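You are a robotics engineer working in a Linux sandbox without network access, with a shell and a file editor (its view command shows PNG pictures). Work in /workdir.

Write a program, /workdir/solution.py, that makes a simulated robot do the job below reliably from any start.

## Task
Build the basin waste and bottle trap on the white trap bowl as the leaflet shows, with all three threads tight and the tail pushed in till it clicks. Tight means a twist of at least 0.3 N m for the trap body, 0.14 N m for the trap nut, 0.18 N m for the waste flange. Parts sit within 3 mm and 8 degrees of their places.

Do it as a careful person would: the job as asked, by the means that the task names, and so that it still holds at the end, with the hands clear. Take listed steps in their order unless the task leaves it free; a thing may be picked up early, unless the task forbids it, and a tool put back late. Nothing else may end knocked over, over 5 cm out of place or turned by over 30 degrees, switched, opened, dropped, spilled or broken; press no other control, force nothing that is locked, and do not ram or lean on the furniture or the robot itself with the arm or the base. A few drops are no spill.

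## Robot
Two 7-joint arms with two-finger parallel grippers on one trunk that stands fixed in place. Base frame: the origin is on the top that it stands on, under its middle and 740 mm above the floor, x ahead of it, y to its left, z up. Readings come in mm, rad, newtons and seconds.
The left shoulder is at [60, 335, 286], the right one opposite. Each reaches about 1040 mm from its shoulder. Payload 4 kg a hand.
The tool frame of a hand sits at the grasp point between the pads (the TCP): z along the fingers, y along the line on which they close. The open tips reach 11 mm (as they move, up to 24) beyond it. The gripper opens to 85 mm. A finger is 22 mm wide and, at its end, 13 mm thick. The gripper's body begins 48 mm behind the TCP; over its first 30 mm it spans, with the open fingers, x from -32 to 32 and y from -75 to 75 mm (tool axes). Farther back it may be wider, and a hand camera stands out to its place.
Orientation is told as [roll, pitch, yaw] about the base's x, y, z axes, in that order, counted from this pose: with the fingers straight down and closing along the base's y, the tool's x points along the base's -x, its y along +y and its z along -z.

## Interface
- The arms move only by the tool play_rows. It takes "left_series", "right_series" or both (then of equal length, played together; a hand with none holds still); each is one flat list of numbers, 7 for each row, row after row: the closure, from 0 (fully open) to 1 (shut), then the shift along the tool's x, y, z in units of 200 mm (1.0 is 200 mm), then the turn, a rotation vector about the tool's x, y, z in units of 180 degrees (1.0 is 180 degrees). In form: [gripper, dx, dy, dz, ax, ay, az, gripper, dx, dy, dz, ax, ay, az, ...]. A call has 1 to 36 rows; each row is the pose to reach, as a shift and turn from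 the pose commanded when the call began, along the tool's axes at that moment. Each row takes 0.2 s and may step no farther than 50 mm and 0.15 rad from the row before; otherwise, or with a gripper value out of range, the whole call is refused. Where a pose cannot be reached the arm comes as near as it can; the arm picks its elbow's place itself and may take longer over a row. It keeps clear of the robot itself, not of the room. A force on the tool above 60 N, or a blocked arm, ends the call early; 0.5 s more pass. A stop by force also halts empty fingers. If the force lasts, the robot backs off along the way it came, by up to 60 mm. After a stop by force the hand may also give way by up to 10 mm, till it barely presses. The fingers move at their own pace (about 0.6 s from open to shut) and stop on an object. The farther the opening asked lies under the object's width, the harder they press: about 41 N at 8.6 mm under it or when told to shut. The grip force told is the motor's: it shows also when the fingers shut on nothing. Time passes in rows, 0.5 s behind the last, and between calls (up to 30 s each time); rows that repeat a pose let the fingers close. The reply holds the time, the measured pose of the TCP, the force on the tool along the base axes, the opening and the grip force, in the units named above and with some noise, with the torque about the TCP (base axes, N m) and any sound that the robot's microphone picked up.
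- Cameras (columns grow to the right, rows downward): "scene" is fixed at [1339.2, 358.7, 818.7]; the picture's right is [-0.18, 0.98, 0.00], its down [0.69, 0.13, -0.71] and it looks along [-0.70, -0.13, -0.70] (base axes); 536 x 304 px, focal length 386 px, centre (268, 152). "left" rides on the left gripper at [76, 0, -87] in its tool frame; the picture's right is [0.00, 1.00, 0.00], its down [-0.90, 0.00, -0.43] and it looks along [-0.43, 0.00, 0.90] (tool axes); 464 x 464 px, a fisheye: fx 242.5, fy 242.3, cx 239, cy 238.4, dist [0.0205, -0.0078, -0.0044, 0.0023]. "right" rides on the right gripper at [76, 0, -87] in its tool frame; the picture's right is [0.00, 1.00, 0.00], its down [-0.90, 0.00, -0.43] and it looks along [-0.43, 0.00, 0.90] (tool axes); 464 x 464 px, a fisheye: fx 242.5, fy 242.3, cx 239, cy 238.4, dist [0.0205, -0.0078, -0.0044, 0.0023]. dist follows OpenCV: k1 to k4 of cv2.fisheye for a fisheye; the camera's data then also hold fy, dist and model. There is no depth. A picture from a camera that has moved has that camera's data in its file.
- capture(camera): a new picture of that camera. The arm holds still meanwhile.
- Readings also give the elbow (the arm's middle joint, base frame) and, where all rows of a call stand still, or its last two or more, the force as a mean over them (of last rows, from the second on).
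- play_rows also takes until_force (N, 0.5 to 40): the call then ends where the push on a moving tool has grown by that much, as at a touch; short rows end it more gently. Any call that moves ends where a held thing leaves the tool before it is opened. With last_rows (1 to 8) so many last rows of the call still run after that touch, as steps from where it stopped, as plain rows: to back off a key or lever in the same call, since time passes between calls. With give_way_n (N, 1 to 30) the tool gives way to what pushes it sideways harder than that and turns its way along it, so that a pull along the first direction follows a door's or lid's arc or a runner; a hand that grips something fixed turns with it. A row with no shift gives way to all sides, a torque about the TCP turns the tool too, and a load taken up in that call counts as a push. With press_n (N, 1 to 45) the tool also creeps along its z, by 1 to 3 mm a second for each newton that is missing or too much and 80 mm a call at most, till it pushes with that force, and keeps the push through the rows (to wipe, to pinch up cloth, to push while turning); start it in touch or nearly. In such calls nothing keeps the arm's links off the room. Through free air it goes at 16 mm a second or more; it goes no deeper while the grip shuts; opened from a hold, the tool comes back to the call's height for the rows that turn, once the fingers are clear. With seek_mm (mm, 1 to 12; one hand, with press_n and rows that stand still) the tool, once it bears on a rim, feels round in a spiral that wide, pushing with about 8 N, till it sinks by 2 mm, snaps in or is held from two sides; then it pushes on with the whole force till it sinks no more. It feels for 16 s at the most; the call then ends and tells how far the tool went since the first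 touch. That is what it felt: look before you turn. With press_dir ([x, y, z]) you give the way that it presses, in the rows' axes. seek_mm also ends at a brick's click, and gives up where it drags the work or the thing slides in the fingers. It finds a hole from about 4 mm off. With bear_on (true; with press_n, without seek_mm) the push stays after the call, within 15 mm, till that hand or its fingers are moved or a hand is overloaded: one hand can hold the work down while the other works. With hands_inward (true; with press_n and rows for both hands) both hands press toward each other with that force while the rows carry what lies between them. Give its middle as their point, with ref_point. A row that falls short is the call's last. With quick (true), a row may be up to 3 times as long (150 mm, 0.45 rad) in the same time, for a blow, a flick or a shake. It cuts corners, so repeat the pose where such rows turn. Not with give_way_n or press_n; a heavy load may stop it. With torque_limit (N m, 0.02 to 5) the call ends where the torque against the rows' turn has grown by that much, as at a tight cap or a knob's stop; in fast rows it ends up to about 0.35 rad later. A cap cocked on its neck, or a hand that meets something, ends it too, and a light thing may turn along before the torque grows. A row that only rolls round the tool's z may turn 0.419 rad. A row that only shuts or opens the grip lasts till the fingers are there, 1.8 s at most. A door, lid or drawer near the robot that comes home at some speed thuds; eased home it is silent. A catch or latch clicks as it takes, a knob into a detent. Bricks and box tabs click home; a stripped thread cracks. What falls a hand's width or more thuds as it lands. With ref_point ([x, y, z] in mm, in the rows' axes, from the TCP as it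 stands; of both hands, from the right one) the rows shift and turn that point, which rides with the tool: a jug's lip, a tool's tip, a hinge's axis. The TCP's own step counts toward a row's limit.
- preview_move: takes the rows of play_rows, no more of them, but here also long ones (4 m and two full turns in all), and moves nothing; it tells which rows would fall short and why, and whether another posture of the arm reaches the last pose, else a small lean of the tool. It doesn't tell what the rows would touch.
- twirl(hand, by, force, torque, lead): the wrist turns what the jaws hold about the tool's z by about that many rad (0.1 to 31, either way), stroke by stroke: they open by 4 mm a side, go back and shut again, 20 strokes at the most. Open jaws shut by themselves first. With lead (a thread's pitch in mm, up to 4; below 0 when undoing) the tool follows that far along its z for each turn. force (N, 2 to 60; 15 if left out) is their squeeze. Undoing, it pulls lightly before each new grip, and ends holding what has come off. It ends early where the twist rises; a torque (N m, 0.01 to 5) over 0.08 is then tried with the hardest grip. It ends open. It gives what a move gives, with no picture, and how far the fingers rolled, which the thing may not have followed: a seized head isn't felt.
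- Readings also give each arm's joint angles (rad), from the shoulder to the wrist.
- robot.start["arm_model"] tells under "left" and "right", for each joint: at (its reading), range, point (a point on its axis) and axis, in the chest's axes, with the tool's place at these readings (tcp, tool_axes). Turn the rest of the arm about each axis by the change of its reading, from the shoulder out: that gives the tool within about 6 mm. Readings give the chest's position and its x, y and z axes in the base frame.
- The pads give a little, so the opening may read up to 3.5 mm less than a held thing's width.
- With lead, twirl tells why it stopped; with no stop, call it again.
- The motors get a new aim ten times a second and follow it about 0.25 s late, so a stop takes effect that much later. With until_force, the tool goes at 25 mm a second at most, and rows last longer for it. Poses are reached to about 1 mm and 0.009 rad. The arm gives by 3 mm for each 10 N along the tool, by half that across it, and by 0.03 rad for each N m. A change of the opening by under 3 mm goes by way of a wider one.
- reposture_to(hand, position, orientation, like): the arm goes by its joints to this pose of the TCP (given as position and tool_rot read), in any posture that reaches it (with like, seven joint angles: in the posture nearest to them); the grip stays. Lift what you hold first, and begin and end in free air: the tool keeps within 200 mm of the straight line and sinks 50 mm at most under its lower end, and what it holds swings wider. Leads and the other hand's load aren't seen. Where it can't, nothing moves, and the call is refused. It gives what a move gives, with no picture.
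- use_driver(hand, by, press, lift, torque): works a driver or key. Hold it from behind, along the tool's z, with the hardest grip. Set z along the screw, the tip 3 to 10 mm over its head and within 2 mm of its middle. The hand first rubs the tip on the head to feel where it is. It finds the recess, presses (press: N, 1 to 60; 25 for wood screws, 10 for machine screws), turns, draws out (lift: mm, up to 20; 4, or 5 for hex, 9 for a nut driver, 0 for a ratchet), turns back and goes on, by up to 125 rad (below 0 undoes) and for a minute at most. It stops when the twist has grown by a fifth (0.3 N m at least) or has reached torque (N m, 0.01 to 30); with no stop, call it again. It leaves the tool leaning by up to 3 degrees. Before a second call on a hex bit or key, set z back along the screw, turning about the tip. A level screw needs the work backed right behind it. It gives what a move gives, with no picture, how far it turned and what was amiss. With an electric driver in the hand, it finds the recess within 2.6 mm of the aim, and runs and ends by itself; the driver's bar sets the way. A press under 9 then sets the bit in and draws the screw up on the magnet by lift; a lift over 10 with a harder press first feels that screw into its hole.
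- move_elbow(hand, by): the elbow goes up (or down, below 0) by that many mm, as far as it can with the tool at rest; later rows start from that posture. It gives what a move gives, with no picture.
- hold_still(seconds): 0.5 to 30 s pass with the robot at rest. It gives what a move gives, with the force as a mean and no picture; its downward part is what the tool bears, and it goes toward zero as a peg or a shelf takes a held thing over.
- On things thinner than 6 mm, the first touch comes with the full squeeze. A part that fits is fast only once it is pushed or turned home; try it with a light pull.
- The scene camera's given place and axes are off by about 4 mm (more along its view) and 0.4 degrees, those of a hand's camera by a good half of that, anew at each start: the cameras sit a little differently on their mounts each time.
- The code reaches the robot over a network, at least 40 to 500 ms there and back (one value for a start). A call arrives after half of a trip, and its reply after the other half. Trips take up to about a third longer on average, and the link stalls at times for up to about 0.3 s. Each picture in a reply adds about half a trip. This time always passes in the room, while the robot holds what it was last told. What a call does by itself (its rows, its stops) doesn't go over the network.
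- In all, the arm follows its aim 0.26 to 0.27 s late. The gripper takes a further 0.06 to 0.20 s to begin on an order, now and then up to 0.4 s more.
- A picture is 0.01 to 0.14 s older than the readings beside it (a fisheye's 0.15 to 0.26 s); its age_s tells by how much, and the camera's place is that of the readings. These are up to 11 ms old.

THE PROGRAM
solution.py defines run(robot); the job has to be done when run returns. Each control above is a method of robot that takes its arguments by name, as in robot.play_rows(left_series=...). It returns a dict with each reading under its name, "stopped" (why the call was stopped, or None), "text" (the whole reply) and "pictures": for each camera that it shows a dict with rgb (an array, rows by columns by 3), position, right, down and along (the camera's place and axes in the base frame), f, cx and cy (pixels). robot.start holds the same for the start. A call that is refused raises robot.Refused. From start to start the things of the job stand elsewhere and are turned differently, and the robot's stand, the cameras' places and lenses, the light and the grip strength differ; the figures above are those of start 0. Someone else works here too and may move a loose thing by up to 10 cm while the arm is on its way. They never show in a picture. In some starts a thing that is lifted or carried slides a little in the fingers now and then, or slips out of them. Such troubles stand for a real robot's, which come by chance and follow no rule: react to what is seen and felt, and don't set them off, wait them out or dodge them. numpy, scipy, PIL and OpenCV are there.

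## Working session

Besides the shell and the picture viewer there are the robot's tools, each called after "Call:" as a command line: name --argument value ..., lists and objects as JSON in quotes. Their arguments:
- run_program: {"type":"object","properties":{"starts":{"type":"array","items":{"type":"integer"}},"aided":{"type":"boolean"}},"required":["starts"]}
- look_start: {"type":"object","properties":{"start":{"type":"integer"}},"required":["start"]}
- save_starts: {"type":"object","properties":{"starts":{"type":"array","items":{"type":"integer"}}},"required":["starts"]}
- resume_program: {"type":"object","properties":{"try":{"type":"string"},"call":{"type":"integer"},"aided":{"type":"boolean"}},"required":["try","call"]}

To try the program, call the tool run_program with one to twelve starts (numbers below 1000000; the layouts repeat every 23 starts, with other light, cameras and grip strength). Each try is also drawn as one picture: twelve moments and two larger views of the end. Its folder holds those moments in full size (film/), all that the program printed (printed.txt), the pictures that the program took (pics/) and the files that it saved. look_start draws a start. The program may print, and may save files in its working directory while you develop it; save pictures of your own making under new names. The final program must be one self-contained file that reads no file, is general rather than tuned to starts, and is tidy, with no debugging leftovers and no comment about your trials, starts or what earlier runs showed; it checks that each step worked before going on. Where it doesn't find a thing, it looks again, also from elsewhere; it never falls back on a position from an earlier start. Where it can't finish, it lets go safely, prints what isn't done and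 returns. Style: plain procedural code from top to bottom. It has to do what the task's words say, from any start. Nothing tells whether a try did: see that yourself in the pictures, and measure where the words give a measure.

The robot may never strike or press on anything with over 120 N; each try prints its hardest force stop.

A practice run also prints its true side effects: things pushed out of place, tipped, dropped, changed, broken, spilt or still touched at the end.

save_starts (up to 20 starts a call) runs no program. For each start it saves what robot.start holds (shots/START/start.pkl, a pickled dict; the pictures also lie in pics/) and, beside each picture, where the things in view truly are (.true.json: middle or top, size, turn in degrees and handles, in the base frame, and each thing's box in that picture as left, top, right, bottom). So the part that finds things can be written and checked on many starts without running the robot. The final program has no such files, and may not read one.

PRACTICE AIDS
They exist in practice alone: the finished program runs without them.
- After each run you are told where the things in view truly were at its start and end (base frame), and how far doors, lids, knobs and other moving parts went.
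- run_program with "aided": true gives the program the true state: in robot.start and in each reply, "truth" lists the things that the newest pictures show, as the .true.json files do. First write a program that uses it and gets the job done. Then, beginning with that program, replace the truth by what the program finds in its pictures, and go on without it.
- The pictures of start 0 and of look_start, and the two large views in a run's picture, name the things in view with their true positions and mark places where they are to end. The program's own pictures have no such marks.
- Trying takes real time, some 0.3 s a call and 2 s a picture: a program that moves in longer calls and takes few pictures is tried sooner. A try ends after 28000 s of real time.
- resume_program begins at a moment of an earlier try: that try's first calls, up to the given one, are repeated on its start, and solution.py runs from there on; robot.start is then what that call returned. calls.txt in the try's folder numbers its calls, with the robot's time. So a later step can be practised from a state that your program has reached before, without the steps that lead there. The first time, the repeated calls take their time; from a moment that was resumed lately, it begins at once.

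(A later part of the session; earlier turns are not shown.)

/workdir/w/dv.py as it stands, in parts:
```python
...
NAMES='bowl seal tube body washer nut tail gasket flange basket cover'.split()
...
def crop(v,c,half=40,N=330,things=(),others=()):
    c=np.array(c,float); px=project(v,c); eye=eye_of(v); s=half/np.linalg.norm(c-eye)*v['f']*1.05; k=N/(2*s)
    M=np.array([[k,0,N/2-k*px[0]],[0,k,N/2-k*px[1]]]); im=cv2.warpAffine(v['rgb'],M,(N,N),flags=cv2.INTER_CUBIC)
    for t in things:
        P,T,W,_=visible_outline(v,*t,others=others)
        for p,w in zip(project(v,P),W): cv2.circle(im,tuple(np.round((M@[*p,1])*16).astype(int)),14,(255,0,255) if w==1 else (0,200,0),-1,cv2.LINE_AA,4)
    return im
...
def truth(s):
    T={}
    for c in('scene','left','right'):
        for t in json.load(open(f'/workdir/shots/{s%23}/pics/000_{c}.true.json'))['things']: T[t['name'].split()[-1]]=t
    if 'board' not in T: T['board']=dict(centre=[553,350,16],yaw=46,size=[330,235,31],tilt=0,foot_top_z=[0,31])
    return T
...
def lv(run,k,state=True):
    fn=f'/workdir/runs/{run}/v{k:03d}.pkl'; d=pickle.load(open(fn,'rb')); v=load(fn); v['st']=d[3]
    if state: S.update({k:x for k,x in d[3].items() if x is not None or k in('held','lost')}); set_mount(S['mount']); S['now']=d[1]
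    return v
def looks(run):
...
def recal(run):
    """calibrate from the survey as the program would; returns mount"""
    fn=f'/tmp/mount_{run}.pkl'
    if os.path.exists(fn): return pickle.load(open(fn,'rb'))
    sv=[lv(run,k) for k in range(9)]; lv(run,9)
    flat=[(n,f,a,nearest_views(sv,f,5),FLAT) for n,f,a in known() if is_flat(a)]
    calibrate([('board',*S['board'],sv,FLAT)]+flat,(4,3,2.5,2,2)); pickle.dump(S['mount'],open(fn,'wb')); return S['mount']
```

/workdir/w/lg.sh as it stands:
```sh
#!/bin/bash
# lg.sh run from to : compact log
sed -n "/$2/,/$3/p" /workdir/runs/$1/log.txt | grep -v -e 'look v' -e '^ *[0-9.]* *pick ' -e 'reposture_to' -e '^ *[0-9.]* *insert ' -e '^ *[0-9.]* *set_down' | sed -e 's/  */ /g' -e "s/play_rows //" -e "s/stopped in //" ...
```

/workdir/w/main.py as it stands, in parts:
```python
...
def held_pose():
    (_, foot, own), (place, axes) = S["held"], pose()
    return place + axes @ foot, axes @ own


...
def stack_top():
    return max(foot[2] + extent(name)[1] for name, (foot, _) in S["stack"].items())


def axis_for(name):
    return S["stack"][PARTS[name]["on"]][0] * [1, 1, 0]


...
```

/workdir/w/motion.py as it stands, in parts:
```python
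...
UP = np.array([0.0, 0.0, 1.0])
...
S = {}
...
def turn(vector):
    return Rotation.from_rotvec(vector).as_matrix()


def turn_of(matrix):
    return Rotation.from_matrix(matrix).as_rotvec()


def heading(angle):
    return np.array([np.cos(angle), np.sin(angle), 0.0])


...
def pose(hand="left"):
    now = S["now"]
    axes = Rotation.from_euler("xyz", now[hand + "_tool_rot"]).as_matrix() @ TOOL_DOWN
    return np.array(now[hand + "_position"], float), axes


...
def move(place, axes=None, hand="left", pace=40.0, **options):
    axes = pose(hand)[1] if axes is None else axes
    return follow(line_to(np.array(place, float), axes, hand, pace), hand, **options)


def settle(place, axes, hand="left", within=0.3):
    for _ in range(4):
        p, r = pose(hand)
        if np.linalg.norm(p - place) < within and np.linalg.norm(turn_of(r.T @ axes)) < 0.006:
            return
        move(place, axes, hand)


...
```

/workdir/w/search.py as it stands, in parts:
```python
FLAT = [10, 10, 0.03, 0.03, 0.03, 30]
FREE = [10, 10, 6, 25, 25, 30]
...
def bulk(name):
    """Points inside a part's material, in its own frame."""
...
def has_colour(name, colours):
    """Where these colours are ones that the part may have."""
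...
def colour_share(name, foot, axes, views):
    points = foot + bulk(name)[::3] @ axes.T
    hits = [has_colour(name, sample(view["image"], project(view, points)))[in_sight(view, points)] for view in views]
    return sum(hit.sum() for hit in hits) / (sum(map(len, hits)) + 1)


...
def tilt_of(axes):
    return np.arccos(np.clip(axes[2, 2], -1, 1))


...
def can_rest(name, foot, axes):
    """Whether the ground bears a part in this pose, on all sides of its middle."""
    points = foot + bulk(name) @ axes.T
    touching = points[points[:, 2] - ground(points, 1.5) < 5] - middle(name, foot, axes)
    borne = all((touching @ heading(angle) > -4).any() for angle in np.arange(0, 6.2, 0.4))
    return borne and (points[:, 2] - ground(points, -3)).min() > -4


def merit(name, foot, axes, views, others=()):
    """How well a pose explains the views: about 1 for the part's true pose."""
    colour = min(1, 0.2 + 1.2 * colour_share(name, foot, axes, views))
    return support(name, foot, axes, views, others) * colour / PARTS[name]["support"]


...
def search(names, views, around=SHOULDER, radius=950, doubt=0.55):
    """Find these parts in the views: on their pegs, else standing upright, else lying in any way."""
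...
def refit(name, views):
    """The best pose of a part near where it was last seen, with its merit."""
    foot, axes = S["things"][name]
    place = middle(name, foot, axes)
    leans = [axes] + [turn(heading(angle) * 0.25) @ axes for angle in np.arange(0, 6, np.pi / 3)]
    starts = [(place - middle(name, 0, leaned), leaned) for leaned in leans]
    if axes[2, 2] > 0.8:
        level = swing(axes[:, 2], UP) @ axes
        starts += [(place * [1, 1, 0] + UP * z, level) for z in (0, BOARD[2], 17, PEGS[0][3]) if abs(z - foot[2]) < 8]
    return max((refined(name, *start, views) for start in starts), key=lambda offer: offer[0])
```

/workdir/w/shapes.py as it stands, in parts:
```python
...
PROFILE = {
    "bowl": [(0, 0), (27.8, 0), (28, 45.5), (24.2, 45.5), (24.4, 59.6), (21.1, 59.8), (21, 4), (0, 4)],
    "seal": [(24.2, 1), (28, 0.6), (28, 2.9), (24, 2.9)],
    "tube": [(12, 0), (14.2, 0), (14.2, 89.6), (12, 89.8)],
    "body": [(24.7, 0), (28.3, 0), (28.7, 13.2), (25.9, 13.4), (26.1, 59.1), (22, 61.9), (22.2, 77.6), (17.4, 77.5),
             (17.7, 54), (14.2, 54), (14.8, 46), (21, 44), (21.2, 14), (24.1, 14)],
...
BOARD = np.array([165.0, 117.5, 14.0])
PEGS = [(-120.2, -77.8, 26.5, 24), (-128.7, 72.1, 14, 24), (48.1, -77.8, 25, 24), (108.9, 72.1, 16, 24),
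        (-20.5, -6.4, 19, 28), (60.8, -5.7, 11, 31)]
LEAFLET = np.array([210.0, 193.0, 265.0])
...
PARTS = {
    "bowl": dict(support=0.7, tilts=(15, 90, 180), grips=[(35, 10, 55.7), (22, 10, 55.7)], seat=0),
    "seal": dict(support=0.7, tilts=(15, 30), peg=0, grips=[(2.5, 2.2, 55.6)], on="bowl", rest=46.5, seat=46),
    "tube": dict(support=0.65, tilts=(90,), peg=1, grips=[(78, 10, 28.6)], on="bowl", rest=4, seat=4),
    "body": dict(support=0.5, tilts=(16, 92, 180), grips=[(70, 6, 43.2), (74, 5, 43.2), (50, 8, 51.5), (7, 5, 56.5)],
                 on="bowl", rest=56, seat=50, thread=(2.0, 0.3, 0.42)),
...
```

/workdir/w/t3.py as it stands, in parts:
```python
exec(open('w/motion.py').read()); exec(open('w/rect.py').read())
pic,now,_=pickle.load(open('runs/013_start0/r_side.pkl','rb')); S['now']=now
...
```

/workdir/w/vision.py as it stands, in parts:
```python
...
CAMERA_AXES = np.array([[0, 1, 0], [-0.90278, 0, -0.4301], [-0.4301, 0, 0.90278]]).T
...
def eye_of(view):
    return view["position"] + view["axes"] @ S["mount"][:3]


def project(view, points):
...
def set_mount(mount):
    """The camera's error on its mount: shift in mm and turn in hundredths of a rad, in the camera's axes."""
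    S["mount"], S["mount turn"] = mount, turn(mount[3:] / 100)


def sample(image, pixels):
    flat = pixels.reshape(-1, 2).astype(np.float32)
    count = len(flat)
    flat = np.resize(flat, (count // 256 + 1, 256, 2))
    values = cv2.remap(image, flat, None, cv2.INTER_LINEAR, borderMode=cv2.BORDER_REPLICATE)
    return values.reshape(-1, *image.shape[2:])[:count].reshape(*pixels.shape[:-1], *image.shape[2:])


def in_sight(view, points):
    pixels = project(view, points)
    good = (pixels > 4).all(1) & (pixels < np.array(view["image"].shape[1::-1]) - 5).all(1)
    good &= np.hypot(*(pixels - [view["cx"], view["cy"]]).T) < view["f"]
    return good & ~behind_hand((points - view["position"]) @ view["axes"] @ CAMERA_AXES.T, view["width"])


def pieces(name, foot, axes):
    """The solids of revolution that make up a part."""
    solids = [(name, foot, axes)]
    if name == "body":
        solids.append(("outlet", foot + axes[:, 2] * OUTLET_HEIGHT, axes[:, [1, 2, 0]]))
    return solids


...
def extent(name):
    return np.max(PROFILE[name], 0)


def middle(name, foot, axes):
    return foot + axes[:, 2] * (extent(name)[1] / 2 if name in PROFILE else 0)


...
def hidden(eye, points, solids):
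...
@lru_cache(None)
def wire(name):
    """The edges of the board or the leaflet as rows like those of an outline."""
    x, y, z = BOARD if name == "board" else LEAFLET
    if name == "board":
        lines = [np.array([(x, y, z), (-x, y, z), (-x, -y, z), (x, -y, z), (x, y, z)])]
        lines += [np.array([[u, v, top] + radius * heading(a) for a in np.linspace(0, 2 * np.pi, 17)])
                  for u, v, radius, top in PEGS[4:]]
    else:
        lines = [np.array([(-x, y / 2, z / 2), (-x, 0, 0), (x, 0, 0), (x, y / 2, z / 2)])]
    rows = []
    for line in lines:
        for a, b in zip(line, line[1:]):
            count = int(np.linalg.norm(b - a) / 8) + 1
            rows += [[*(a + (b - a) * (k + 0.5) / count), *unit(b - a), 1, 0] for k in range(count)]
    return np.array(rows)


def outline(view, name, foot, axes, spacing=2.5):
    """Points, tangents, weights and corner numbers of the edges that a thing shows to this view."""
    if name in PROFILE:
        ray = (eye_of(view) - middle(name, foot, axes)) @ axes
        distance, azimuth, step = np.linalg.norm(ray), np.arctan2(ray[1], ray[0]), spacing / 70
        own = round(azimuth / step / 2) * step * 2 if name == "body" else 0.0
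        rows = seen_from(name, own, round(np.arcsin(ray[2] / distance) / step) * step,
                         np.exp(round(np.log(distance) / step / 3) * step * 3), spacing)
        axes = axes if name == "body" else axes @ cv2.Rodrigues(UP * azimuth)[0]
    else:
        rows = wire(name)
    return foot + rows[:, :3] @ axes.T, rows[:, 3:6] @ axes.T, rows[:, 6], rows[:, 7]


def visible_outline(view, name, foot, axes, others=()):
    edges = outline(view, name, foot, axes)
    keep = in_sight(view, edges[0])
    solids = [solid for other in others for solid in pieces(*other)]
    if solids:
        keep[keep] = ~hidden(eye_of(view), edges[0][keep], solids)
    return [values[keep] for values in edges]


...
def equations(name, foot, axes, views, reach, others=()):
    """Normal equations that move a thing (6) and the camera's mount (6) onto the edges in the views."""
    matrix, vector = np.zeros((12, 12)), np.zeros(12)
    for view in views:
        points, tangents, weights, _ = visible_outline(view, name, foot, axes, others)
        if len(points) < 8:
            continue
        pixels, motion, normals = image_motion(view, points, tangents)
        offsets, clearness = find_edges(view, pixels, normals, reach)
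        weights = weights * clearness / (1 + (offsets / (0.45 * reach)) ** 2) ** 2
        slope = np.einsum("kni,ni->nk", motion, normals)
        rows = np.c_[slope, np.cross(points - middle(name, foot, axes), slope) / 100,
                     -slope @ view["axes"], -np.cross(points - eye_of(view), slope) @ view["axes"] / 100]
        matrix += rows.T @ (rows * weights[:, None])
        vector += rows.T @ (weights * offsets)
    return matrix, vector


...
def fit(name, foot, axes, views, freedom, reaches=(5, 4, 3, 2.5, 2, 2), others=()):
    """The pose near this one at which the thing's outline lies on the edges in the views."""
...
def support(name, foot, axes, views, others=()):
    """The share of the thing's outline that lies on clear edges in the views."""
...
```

View /workdir/w/a.png

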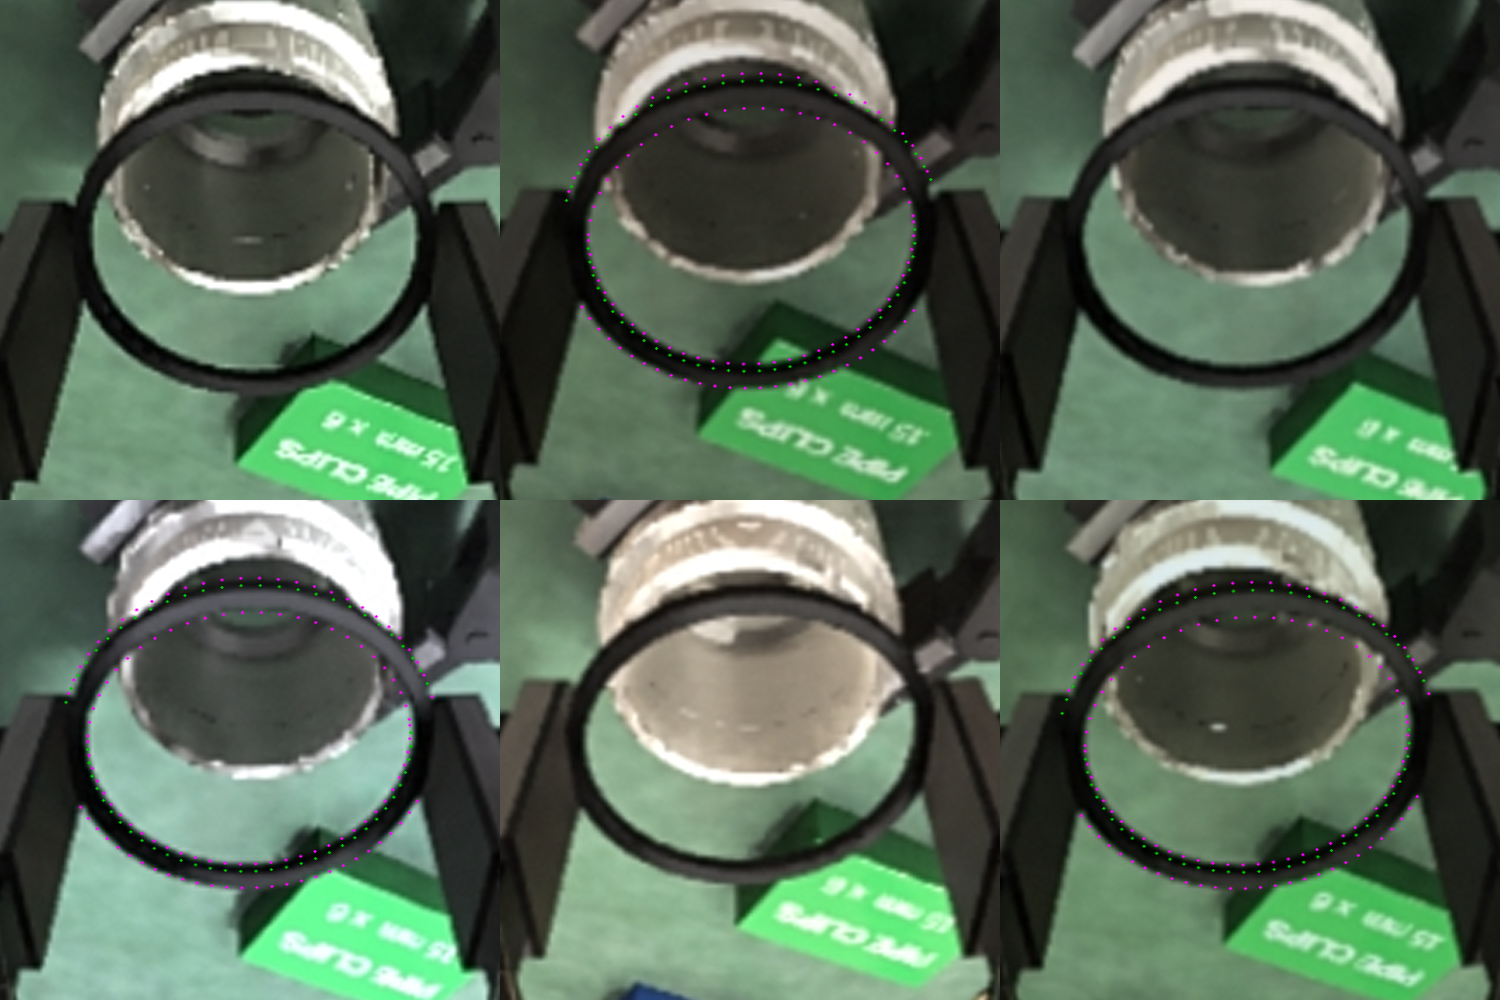

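```bash
cd /workdir; cat > w/t26.py <<'EOF'
exec(open('w/dv.py').read())
data=[];ped=[]
for s in range(47,59):
    run=f'019_start{s}'; m=recal(run); L=looks(run)
    ks=[k for k,n,w in L if n=='seal'][:2]; ped.append((m,[lv(run,k) for k in ks]))
for s,k in ((58,28),(58,27),(57,21),(57,20),(55,30),(55,31),(56,21),(56,20),(50,27),(50,23),(52,23),(52,22),(53,20),(48,27),(51,26),(51,28)):
    run=f'019_start{s}'; m=recal(run); v=lv(run,k); set_mount(m); t=v['truth']['seal']
    c=np.array([*t['centre'][:2],np.mean(t['foot_top_z'])]); data.append((m,v,c,pose()[1],fit('seal',*held_pose(),[v],FREE),t['tilt']))
for ri,ro,z0,z1 in ((24.1,28,.7,2.9),(24.5,28,0,4),(24.7,28.2,0,4),(24.8,28.4,0,4),(24.6,28.3,.3,3.7),(25,28,0,4),(24.7,28.4,.5,3.5),(24.5,28.5,.7,3.3)):
    PROFILE['seal']=[(ri,z0),(ro,z0),(ro,z1),(ri,z1)]
    for f in (extent,section,seen_from,bulk): f.cache_clear()
    E=[];P=[]
    for m,v,c,R,g,T in data:
        set_mount(m); g=fit('seal',*g,[v],FREE); E.append([*((g[0]+2*g[1][:,2]-c)@R),np.degrees(tilt_of(g[1]))-T,merit('seal',*g,[v])])
    for m,vs in ped:
        set_mount(m); f0=np.array([*vs[0]['truth']['seal']['centre'][:2],24.]); R=vs[1]['axes']@CAMERA_AXES.T
        g=fit('seal',f0,np.eye(3),vs,[10,10,5,.03,.03,30]); g1=fit('seal',f0,np.eye(3),vs[1:],FLAT); g2=fit('seal',f0,np.eye(3),vs[1:],FREE)
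        P.append([g[0][2]-24,((g1[0]-g[0])@R)[0],((g2[0]-g[0])@R)[0],((g2[0]-g[0])@R)[2],merit('seal',*g,vs)])
    print(ri,ro,z0,z1,'hand',np.mean(E,0),np.std(E,0)[:4],'ped',np.mean(P,0),np.std(P,0)[:4])
EOF
python3 w/t26.py | sed 's/  */ /g'
```

```text
24.1 28 0.7 2.9 hand [ 1.44 0.13 -2.87 -0.08 0.79] [0.56 0.33 0.46 0.3 ] ped [ 0.51 -0.28 -0.22 0.48 1.04] [0.31 0.25 0.24 0.37]
24.5 28 0 4 hand [ 0.21 0.19 -0.76 -0.83 0.64] [0.53 0.38 0.6 2.01] ped [-0.37 0.06 -0.46 0.64 0.98] [0.41 0.25 0.19 0.26]
24.7 28.2 0 4 hand [-0.17 0.15 -0.35 -0.48 0.64] [0.68 0.36 0.95 1.59] ped [-0.79 0.11 -0.82 1.15 0.94] [0.4 0.25 0.2 0.27]
24.8 28.4 0 4 hand [-0.32 0.16 -0.11 0. 0.62] [0.74 0.39 1.11 1.25] ped [-1.23 0.17 -1.22 1.67 0.89] [0.39 0.29 0.23 0.28]
24.6 28.3 0.3 3.7 hand [ 0.01 0.19 -0.41 -0.36 0.69] [0.58 0.39 0.71 1.35] ped [-0.72 0.15 -0.94 1.42 0.96] [0.38 0.26 0.2 0.28]
25 28 0 4 hand [-0.62 0.16 0.31 -0.23 0.82] [0.42 0.34 0.32 0.7 ] ped [-0.59 0.14 -0.28 0.23 0.96] [0.33 0.22 0.21 0.28]
24.7 28.4 0.5 3.5 hand [-0.09 0.13 -0.42 -0.15 0.78] [0.55 0.37 0.7 0.68] ped [-0.81 0.24 -1.02 1.56 0.95] [0.34 0.26 0.23 0.33]
24.5 28.5 0.7 3.3 hand [ 0.56 0.11 -1.37 -0.13 0.74] [0.66 0.36 0.74 0.61] ped [-0.79 0.27 -1.2 1.92 0.96] [0.35 0.25 0.24 0.36]
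```

```bash
cd /workdir; sed -i 's/^for ri,ro,z0,z1 in .*/for ri,ro,z0,z1 in ((24.9,27.8,0,4),(25,27.7,0,4),(24.8,27.9,.2,3.8),(25,27.8,.3,3.7),(24.8,27.7,0,4),(24.9,27.9,.4,3.8)):/' w/t26.py; python3 w/t26.py | sed 's/  */ /g'; grep -l "corners\|PROFILE" w/t*.py; cat w/t9.py | head -50
```

```text
24.9 27.8 0 4 hand [-0.22 0.14 -0.25 -0.14 0.84] [0.43 0.34 0.29 0.53] ped [-0.22 0.05 0.12 -0.34 0.96] [0.33 0.22 0.2 0.29]
25 27.7 0 4 hand [-0.24 0.14 -0.18 0.02 0.88] [0.42 0.34 0.26 0.4 ] ped [-0.12 0.02 0.38 -0.78 0.93] [0.32 0.22 0.2 0.3 ]
24.8 27.9 0.2 3.8 hand [-0.09 0.15 -0.47 -0.14 0.86] [0.43 0.34 0.34 0.58] ped [-0.21 0.03 -0.03 -0.1 0.98] [0.33 0.22 0.21 0.3 ]
25 27.8 0.3 3.7 hand [-0.26 0.14 -0.2 0.02 0.94] [0.42 0.34 0.25 0.3 ] ped [-0.15 0.01 0.33 -0.78 0.93] [0.34 0.24 0.22 0.31]
24.8 27.7 0 4 hand [ 0.06 0.14 -0.63 -0.17 0.84] [0.44 0.34 0.31 0.54] ped [ 0. -0.03 0.29 -0.58 0.97] [0.33 0.22 0.19 0.28]
24.9 27.9 0.4 3.8 hand [-0.23 0.14 -0.21 -0.07 0.92] [0.43 0.34 0.28 0.32] ped [-0.33 0.1 0.08 -0.34 0.96] [0.33 0.23 0.22 0.32]
w/t26.py
w/t4.py
w/t5.py
w/t6.py
w/t9.py
exec(open('w/dv.py').read())
# profile refinement over many starts
import copy
base={n:np.array(p,float) for n,p in PROFILE.items()}
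D={}
for s in range(35,47):
    T=truth(s); sv=[load(f'runs/018_start{s}/sv{k}.pkl') for k in range(9)]; cl={n:[load(f'runs/018_start{s}/{n}{k}.pkl') for k in (0,1)] for n in NAMES}
    al=[v for n in cl for v in cl[n]]; sg=[]
    for n in NAMES+['board']:
        if T[n]['tilt']: continue
        f,R=tpose(n,T[n]); m=middle(n,f,R)
        vs=sv if n=='board' else sorted([v for v in al if in_sight(v,m[None])[0]],key=lambda v:np.linalg.norm(v['position']-m))[:6]+[v for v in sv if in_sight(v,m[None])[0] and np.linalg.norm(v['position']-m)<380]
        sg.append([n,f,R,vs,[2,2,.03,.05,.05,5]])
    set_mount(np.zeros(6)); poses=calibrate(sg,(5,4,3,3,2.5,2,2)); D[s]=[sg,poses,S['mount']]
    print(s,S['mount'],np.mean([p[0]-g[1] for g,p in zip(sg,poses)],0),np.std([p[0]-g[1] for g,p in zip(sg,poses)],0),flush=True)
for it in range(7):
    H={n:np.zeros((2*len(p)+1,)*2) for n,p in PROFILE.items()}; b={n:np.zeros(2*len(p)+1) for n,p in PROFILE.items()}; sup={}
    for s,(sg,poses,m) in D.items():
        set_mount(m)
        for g,p in zip(sg,poses): g[1]=p[0]*[1,1,0]+g[1]*UP; g[2]=tool(yaw_of(p[1]@TOOL_DOWN))@TOOL_DOWN
        poses=calibrate(sg,(2.5,)); D[s][1:]=poses,S['mount']
        for (n,_,_,vs,_),(f,R) in zip(sg,poses):
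            if n=='board': continue
            sup.setdefault(n,[]).append(support(n,f,R,vs[:2]))
            for v in vs:
                P,Tn,W,G=visible_outline(v,n,f,R)
                if len(P)<8: continue
                px,mo,N=image_motion(v,P,Tn); off,cle=find_edges(v,px,N,2.5); w=W*cle/(1+(off/1.)**2)**2; sl=np.einsum('kni,ni->nk',mo,N)
                for nm,ff,RR in pieces(n,f,R):
                    k=(G>=100)==(nm=='outlet'); L=(P[k]-ff)@RR; g=sl[k]@RR; gr=(g[:,:2]*L[:,:2]).sum(1)/np.hypot(L[:,0],L[:,1]); gg=G[k]%100; m_=len(PROFILE[nm]); J=np.zeros((k.sum(),2*m_+1)); e=np.arange(k.sum()); i0=gg.astype(int); side=gg!=i0
                    J[e,2*i0]=np.where(side,gr/2,gr); J[e,2*i0+1]=np.where(side,0,g[:,2]); J[e,2*((i0+1)%m_)]+=side*gr/2
                    if nm=='outlet': J[:,-1]=sl[k]@R[:,2]
                    H[nm]+=J.T@(J*w[k,None]); b[nm]+=J.T@(w*off)[k]
    for n in PROFILE:
        d=np.r_[(np.array(PROFILE[n])-base[n]).ravel(),0]; K=np.eye(len(d))*60
        x=1.3*np.linalg.solve(H[n]+K,b[n]-K@d); PROFILE[n]=[tuple(c) for c in np.array(PROFILE[n])+x[:-1].reshape(-1,2)]
        if n=='outlet': OUTLET_HEIGHT+=x[-1]
    for f in (section,seen_from,extent): f.cache_clear()
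    print(it,{n:round(float(np.mean(v)),2) for n,v in sup.items()},flush=True)
for n in PROFILE: print(n,[tuple(round(float(x),1) for x in c) for c in PROFILE[n]])
print(OUTLET_HEIGHT)
pickle.dump((PROFILE,OUTLET_HEIGHT,{s:(d[2],{g[0]:p for g,p in zip(d[0],d[1])}) for s,d in D.items()}),open('w/cal.pkl','wb'))
```

```bash
cd /workdir; python3 - <<'EOF'
import re
p='w/shapes.py'; s=open(p).read()
s=s.replace('"seal": [(24.2, 1), (28, 0.6), (28, 2.9), (24, 2.9)],','"seal": [(24.9, 0.3), (27.8, 0.3), (27.8, 3.8), (24.9, 3.8)],')
open(p,'w').write(s)
EOF
N=30 W=230 w/lg.sh 019_start56 'add body' 'END'; N=16 W=200 w/lg.sh 019_start57 'add seal' 'END'; cut -c1-200 runs/020_start50/log.txt
```

```text
 320.2 add body #185
 320.2 grasp body ('[528.8 402.6 100.1]', 'yaw -105 lean 0 w 43')
 330.9 confirm body True m 0.88/0.84 [528.6 402.5 14.0] TRUE [529 402] z[14.0, 92.0] T0
 330.9 grasp body ('[528.6 402.5 100.1]', 'yaw -105 lean 0 w 43')
 346.2 picked held [-0.2 0.0 86.2] pitch 0.1 w 43.4 world [529.1 403.7 45.0]
 350.5 > {} left [416.3, 60.0, 202.6] F [-2.4, -2.3, -0.7] Mz -0.03 0.0 w 0.1 j [ 0.7 -1.7] heard: thud|row 18 : the held thing left the tool; the commanded pose is now the measured one #204
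 350.5 GO FAILED [408.9 31.5 202.0] at [416.3 60.0 202.6]
 351.3 hunt body 0 #205
 360.6 CRASH Traceback (most recent call last):
 File "solution.py", line 1522, in run
 try: _run(robot)
 ~~~~^^^^^^^
 File "solution.py", line 1430, in run
 if not add(name):
 ~~~^^^^^^
 File "solution.py", line 1477, in g
 try: r = f(*a, **k)
 ~^^^^^^^^^
 File "solution.py", line 1408, in add
 hunt(name, hunts)
 ~~~~^^^^^^^^^^^^^
 File "solution.py", line 1477, in g
 try: r = f(*a, **k)
 ~^^^^^^^^^
 File "solution.py", line 1095, in hunt
 check_stack(name)
 File "solution.py", line 1477, in g
 try: r = f(*a, **k)
 ~^^^^^^^^^
 File "solution.py", line 1499, in g
 205.8 add seal #91
 205.8 grasp seal ('[513.7 206.0 44.3]', 'yaw 120 lean 0 w 56')
 218.4 confirm seal True m 1.05/0.96 [513.5 206.5 24.0] TRUE [514 207] z[24.0, 28.0] T0
 218.4 grasp seal ('[513.5 206.5 44.3]', 'yaw 120 lean 0 w 56')
 231.9 picked held [0.5 -0.0 20.5] pitch -0.1 w 55.8 world [513.8 206.3 54.1]
 238.7 slid True held [2.0 0.0 16.1] pitch -0.1 w 55.8 world [399.9 20.7 86.0] TRUE [398 21] z[82.0, 89.0] T3 best m 0.76 first m 0.76 fit [399.7 19.5 86.0] T2.3@-98
 244.6 slid False held [2.0 0.0 16.1] pitch -0.1 w 55.8 world [397.8 19.9 81.4] TRUE [396 20] z[77.0, 84.0] T3 best m 0.77 first m 0.77 fit [397.7 19.1 81.3] T2.3@-119
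 251.7 > {'until_force': 5} left [396.4, 21.5, 75.8] F [0.4, 0.5, 0.7] Mz 0.01 -0.01 w 55.8 j [ 0.4 -0.2] row 8 : touch #126
 254.8 > {'press_n': 10, 'seek_mm': 3} left [396.8, 21.6, 70.1] F [-0.2, -0.3, 0.8] Mz -0.04 0.01 w 55.8 j [ 0.4 -0.2] the left tool went since the first touch: [0.9, 0.3, -5.5]|row 3 : it sank and be
 255.6 lowered False held [2.0 0.0 16.1] pitch -0.1 w 55.8 world [398.8 21.2 54.0] 
 263.7 slid True held [2.3 0.0 15.6] pitch -10.0 w 55.8 world [397.7 20.3 82.7] T10.0@170 TRUE [396 21] z[75.0, 89.0] T10 best m 0.80 first m 0.44 fit [397.6 19.5 82.7] T10.4@-174
 263.7 landing None
 263.7 withdraw #136
 294.6 landing None
 304.7 END ['bowl']
  42.4  seal tip 0.3 sq 2 dz 1.1/1.1 w 56.4 f 8 | x-1.7 z18.8 T1 | x-2.1 z18.7 T1 | x-2.1 z18.5 T1 | x-2.2 z18.9 T1 | x-1.9 z18.6 T1 w 56.4
  47.0  seal tilted, skip
  47.0  seal tilted, skip
  47.0  seal tilted, skip
  47.0  seal tilted, skip
  47.0  seal tilted, skip
  47.0  seal tilted, skip
  47.0  seal tilted, skip
  73.3  gasket tip 0.3 sq 2 dz -0.2/0.2 w 54.0 f 10 | x-0.6 z16.4 T5 | x-1.4 z16.0 T5 | x-1.3 z16.2 T5 | x-0.4 z15.9 T5 | x-1.1 z16.2 T5 w 54.0
 103.2  gasket tip 0.3 sq 99 dz -0.4/0.9 w 53.9 f 35 | x-1.3 z18.6 T2 | x-1.0 z18.2 T3 | x-1.7 z18.4 T3 | x-0.8 z18.5 T3 | x-0.8 z18.4 T3 w 53.9
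 107.4  gasket tilted, skip
```

```bash
cd /workdir; cat > w/t27.py <<'EOF'
exec(open('w/dv.py').read())
from collections import Counter
for n in NAMES:
    print(n, Counter((truth(s)[n]['foot_top_z'][0], truth(s)[n]['tilt']) for s in range(23) if n in truth(s)).most_common(9))
EOF
python3 w/t27.py; grep -n "add \|check\|twirl\|tight" runs/017_start6/log.txt | cut -c1-220 | head -20
```

```text
bowl [((0.0, 0), 23)]
seal [((24.0, 0), 23)]
tube [((24.0, 0), 23)]
body [((0.0, 0), 10), ((14.0, 0), 10), ((0.0, 16), 1), ((-4.0, 94), 1), ((-11.0, 93), 1)]
washer [((0.0, 0), 14), ((14.0, 0), 4), ((-2.0, 25), 2), ((-4.0, 31), 1), ((-4.0, 29), 1), ((-3.0, 29), 1)]
nut [((0.0, 0), 14), ((14.0, 0), 5), ((-1.0, 17), 2), ((-4.0, 20), 1), ((0.0, 16), 1)]
tail [((24.0, 0), 23)]
gasket [((24.0, 0), 23)]
flange [((0.0, 0), 13), ((14.0, 0), 4), ((17.0, 0), 2), ((-2.0, 6), 1), ((-10.0, 43), 1), ((12.0, 5), 1), ((12.0, 4), 1)]
basket [((0.0, 0), 22), ((-8.0, 82), 1)]
cover [((0.0, 0), 16), ((14.0, 0), 7)]
51: 212.8 body twirl [408.1, 31.1, 137.3] [-0.006, -0.012, -0.874] F [0.8, -0.5, 0.0] M [0.0, -0.03, 0.01] w 64.7 0.0 fingers rolled: 17.977|strokes: 6
53: 236.7 body twirl [408.8, 31.6, 137.5] [0.016, 0.014, 2.309] F [-0.1, 0.3, -0.6] M [0.0, 0.03, -0.01] w 64.7 0.3 fingers rolled: 0.716|strokes: 2|stopped: the twist at the wrist rose to the torque asked for
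84: 364.3 nut twirl [408.8, 30.6, 145.1] [-0.011, -0.003, -0.867] F [-0.3, 0.5, 0.3] M [0.02, 0.02, 0.01] w 65.4 0.0 fingers rolled: 17.977|strokes: 6
86: 387.3 nut twirl [408.7, 30.8, 145.3] [0.01, -0.009, 2.574] F [0.1, -0.6, 0.3] M [0.03, -0.03, 0.02] w 66.1 0.1 fingers rolled: 0.541|strokes: 2|stopped: the twist at the wrist rose to the torque asked for
136: 546.8 flange twirl [408.5, 32.0, 199.8] [-0.017, -0.01, -1.22] F [-0.3, -0.1, 0.7] M [-0.04, -0.03, -0.05] w 73.0 0.1 fingers rolled: 16.755|strokes: 6
138: 572.3 flange twirl [410.1, 32.1, 200.5] [-0.003, 0.012, 0.621] F [0.1, -0.3, -0.2] M [0.01, 0.01, 0.01] w 72.7 0.1 fingers rolled: 2.077|strokes: 3|stopped: the twist at the wrist rose to the torque asked for
```

```bash
cd /workdir; cp -r w /tmp/w_ctx5 2>/dev/null; python3 - <<'EOF'
def sub(p,pairs):
    s=open(p).read()
    for a,b in pairs:
        assert s.count(a)>=1,(p,a)
        s=s.replace(a,b)
    open(p,'w').write(s)
sub('w/vision.py',[
('''def visible_outline(view, name, foot, axes, others=()):
    edges = outline(view, name, foot, axes)
    keep = in_sight(view, edges[0])
    solids = [solid for other in others for solid in pieces(*other)]
    if solids:
        keep[keep] = ~hidden(eye_of(view), edges[0][keep], solids)
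    return [values[keep] for values in edges]
''','''def in_plain_sight(view, points):
    """Which points are in the picture and behind neither the gripper nor the parts built up so far."""
    keep = in_sight(view, points)
    solids = [(name, foot, axes) for name, (foot, axes) in S["stack"].items()
              if np.linalg.norm((points.mean(0) - foot)[:2]) < 70 and points[:, 2].min() < foot[2] + extent(name)[1]]
    if solids:
        keep[keep] = ~hidden(eye_of(view), points[keep], solids)
    return keep


def visible_outline(view, name, foot, axes):
    edges = outline(view, name, foot, axes)
    keep = in_plain_sight(view, edges[0])
    return [values[keep] for values in edges]
'''),
(', others=())',')'),(', others)',')'),
('''    """The edges of the board or the leaflet as rows like those of an outline."""
    x, y, z = BOARD if name == "board" else LEAFLET
    if name == "board":
        lines = [np.array([(x, y, z), (-x, y, z), (-x, -y, z), (x, -y, z), (x, y, z)])]
        lines += [np.array([[u, v, top] + radius * heading(a) for a in np.linspace(0, 2 * np.pi, 17)])
                  for u, v, radius, top in PEGS[4:]]
    else:
        lines = [np.array([(-x, y / 2, z / 2), (-x, 0, 0), (x, 0, 0), (x, y / 2, z / 2)])]
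''','''    """The edges of the board and its two cups as rows like those of an outline."""
    x, y, z = BOARD
    lines = [np.array([(x, y, z), (-x, y, z), (-x, -y, z), (x, -y, z), (x, y, z)])]
    lines += [np.array([[u, v, top] + radius * heading(a) for a in np.linspace(0, 2 * np.pi, 17)])
              for u, v, radius, top in PEGS[4:]]
'''),('def wire(name):','def board_edges():'),('rows = wire(name)','rows = board_edges()'),
])
sub('w/search.py',[
('''    hits = [has_colour(name, sample(view["image"], project(view, points)))[in_sight(view, points)] for view in views]
''','''    hits = [has_colour(name, sample(view["image"], project(view, points)))[in_plain_sight(view, points)] for view in views]
'''),
('def merit(name, foot, axes, views, others=()):','def merit(name, foot, axes, views):'),
('support(name, foot, axes, views, others) * colour / PARTS[name]["support"]','support(name, foot, axes, views) * colour / PARTS["body" if name == "barrel" else name]["support"]'),
('''    points = foot + bulk(name) @ axes.T
    touching =''','''    points = foot + bulk(name) @ axes.T
    if S["stack"] and np.linalg.norm((points.mean(0) - S["stack"]["bowl"][0])[:2]) < 70:
        return True
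    touching ='''),
('"""Whether the ground bears a part in this pose, on all sides of its middle."""','"""Whether the ground bears a part in this pose on all sides of its middle, or the stack may."""'),
('''        starts += [(place * [1, 1, 0] + UP * z, level) for z in (0, BOARD[2], 17, PEGS[0][3]) if abs(z - foot[2]) < 8]
''','''        floors = (0, BOARD[2], PEGS[4][3] - 11 if name == "flange" else PEGS[0][3])
        starts += [(place * [1, 1, 0] + UP * z, level) for z in floors if abs(z - foot[2]) < 8]
'''),
])
sub('w/dv.py',[(',others=others',''),])
sub('w/motion.py',[('''def settle(place, axes, hand="left", within=0.3):
    for _ in range(4):
        p, r = pose(hand)
        if np.linalg.norm(p - place) < within and np.linalg.norm(turn_of(r.T @ axes)) < 0.006:
            return
        move(place, axes, hand)
''','''def settle(place, axes):
    for _ in range(3):
        p, r = pose()
        if np.linalg.norm(p - place) < 0.5 and np.linalg.norm(turn_of(r.T @ axes)) < 0.01:
            return
        move(place, axes)
''')])
EOF
cat > w/t28.py <<'EOF'
exec(open('w/dv.py').read())
for s in range(47,59):
    run=f'019_start{s}'; m=recal(run); L=looks(run); prev=None
    log=open(f'runs/{run}/log.txt').read()
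    import re
    # check views: two consecutive looks preceding 'check' or CRASH
    lines=log.splitlines(); ks=[]; cur=None
    for l in lines:
        x=re.search(r' add (\w+)',l)
        if x: cur=x[1]
        x=re.search(r'look v(\d+)',l)
        if x: ks.append(int(x[1]))
        if re.search(r'^ *[\d.]+ +(check|CRASH) ',l):
            vs=[lv(run,k) for k in ks[-2:]]; set_mount(m); n=cur; shape='barrel' if n=='body' else n
            t=vs[0]['truth'].get(n)
            if not t: continue
            seat=axis_for(n)+UP*PARTS[n]['seat']; t0=time.time()
            f=fit(shape,seat,np.eye(3),vs,FLAT); g=fit(shape,seat,np.eye(3),vs,FREE); best=(0,)
            for height, angle in product(np.linspace(seat[2] + 4, max(stack_top(), seat[2] + 8), 3), np.arange(7)):
                h=fit(shape,axis_for(n) + UP * height, turn(heading(angle * np.pi / 3) * 0.25 * (angle > 0)),vs,FREE); best=max(best,(merit(shape,*h,vs),h[0],np.degrees(tilt_of(h[1]))),key=lambda x:x[0])
            print(s,n,t['centre'],t['foot_top_z'],t['tilt'],'flat %.2f'%merit(shape,*f,vs),f[0],'free %.2f'%merit(shape,*g,vs),g[0][2].round(1),np.degrees(tilt_of(g[1])).round(1),'alt %.2f'%best[0],best[1][2].round(1),best[2].round(1),'%.0fs'%(time.time()-t0))
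EOF
python3 w/t28.py | sed 's/  */ /g'
```

```text
47 seal [409.0, 30.0, 48.0] [46.0, 50.0] 0 flat 0.91 [408.47 30.29 46. ] free 0.94 47.3 5.4 alt 0.93 47.4 6.3 2s
47 seal [409.0, 30.0, 48.0] [46.0, 50.0] 0 flat 0.97 [408.44 30.32 46. ] free 0.97 46.9 3.4 alt 0.93 47.2 6.7 2s
47 tube [409.0, 30.0, 49.0] [4.0, 94.0] 0 flat 0.81 [408.81 29.71 4. ] free 0.85 4.9 0.5 alt 0.85 4.9 0.5 2s
47 body [419.0, 25.0, 89.0] [50.0, 128.0] 0 flat 0.93 [408.95 30.01 50.01] free 0.97 50.7 0.4 alt 0.97 50.7 0.4 5s
49 seal [409.0, 32.0, 48.0] [46.0, 50.0] 0 flat 0.80 [409.18 31.79 46. ] free 0.83 46.5 3.3 alt 0.83 48.4 5.4 2s
49 tube [409.0, 33.0, 49.0] [4.0, 94.0] 0 flat 0.78 [409.07 32.61 4. ] free 0.81 4.7 0.6 alt 0.81 4.7 0.5 2s
49 body [419.0, 27.0, 89.0] [50.0, 128.0] 0 flat 0.82 [409.07 32.68 50.01] free 0.87 50.9 0.6 alt 0.87 50.9 0.6 4s
53 seal [409.0, 34.0, 48.0] [46.0, 50.0] 0 flat 0.82 [409.01 33.52 46. ] free 0.85 46.5 7.6 alt 0.93 46.6 8.5 2s
53 seal [409.0, 33.0, 48.0] [46.0, 50.0] 0 flat 0.82 [408.93 33.6 46. ] free 0.82 46.4 5.5 alt 0.87 47.0 7.4 2s
53 seal [409.0, 33.0, 48.0] [46.0, 50.0] 0 flat 0.82 [409.15 33.33 46. ] free 0.83 46.9 6.6 alt 0.91 47.0 7.9 2s
53 seal [409.0, 33.0, 48.0] [46.0, 50.0] 0 flat 0.82 [409.01 33.24 46. ] free 0.83 46.9 6.2 alt 0.83 47.5 6.9 2s
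53 seal [409.0, 33.0, 48.0] [46.0, 50.0] 0 flat 0.79 [409.32 33.43 46. ] free 0.77 46.2 5.6 alt 0.84 47.4 7.8 2s
53 seal [409.0, 33.0, 48.0] [46.0, 50.0] 0 flat 0.82 [409.07 33.41 46. ] free 0.81 46.3 6.4 alt 0.87 47.0 6.6 2s
53 seal [409.0, 33.0, 48.0] [46.0, 50.0] 0 flat 0.81 [409.18 33.36 46. ] free 0.81 47.1 6.4 alt 0.90 47.2 7.9 2s
55 seal [417.0, 41.0, 48.0] [46.0, 50.0] 0 flat 0.82 [416.63 41.01 46. ] free 0.83 47.3 7.6 alt 0.82 47.7 9.6 2s
55 seal [417.0, 41.0, 48.0] [46.0, 50.0] 0 flat 0.86 [416.6 40.81 46. ] free 0.86 47.4 4.5 alt 0.87 46.3 4.3 2s
55 tube [416.0, 39.0, 49.0] [4.0, 94.0] 0 flat 0.79 [416.25 39.34 4. ] free 0.68 1.9 2.1 alt 0.83 4.9 0.1 2s
55 body [419.0, 29.0, 89.0] [50.0, 128.0] 0 flat 0.99 [416.53 39.69 50.01] free 1.00 50.4 0.7 alt 1.03 51.0 0.1 4s
56 seal [410.0, 31.0, 48.0] [46.0, 50.0] 0 flat 0.82 [409.4 31.36 46. ] free 0.87 47.3 3.7 alt 0.83 48.0 6.9 2s
56 seal [410.0, 31.0, 48.0] [46.0, 50.0] 0 flat 0.82 [409.6 31.21 46. ] free 0.81 47.2 3.0 alt 0.82 48.6 9.2 2s
56 tube [409.0, 31.0, 49.0] [4.0, 94.0] 0 flat 0.84 [409.09 30.69 4. ] free 0.84 4.5 0.2 alt 0.84 4.5 0.3 3s
56 body [181.0, 203.0, 25.0] [-11.0, 62.0] 93 flat 0.36 [409.56 31.77 50. ] free 0.41 45.9 1.5 alt 0.47 55.0 13.0 4s
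58 seal [408.0, 30.0, 48.0] [46.0, 50.0] 0 flat 0.87 [408.03 29.2 46. ] free 0.89 47.2 1.4 alt 0.87 47.9 5.7 2s
58 tube [409.0, 31.0, 49.0] [4.0, 94.0] 0 flat 0.90 [409.56 30.12 4. ] free 0.93 4.7 0.2 alt 0.93 4.7 0.2 2s
58 body [417.0, 37.0, 89.0] [50.0, 128.0] 1 flat 0.90 [409.19 28.88 50. ] free 0.93 50.7 0.3 alt 0.93 50.7 0.3 4s
```

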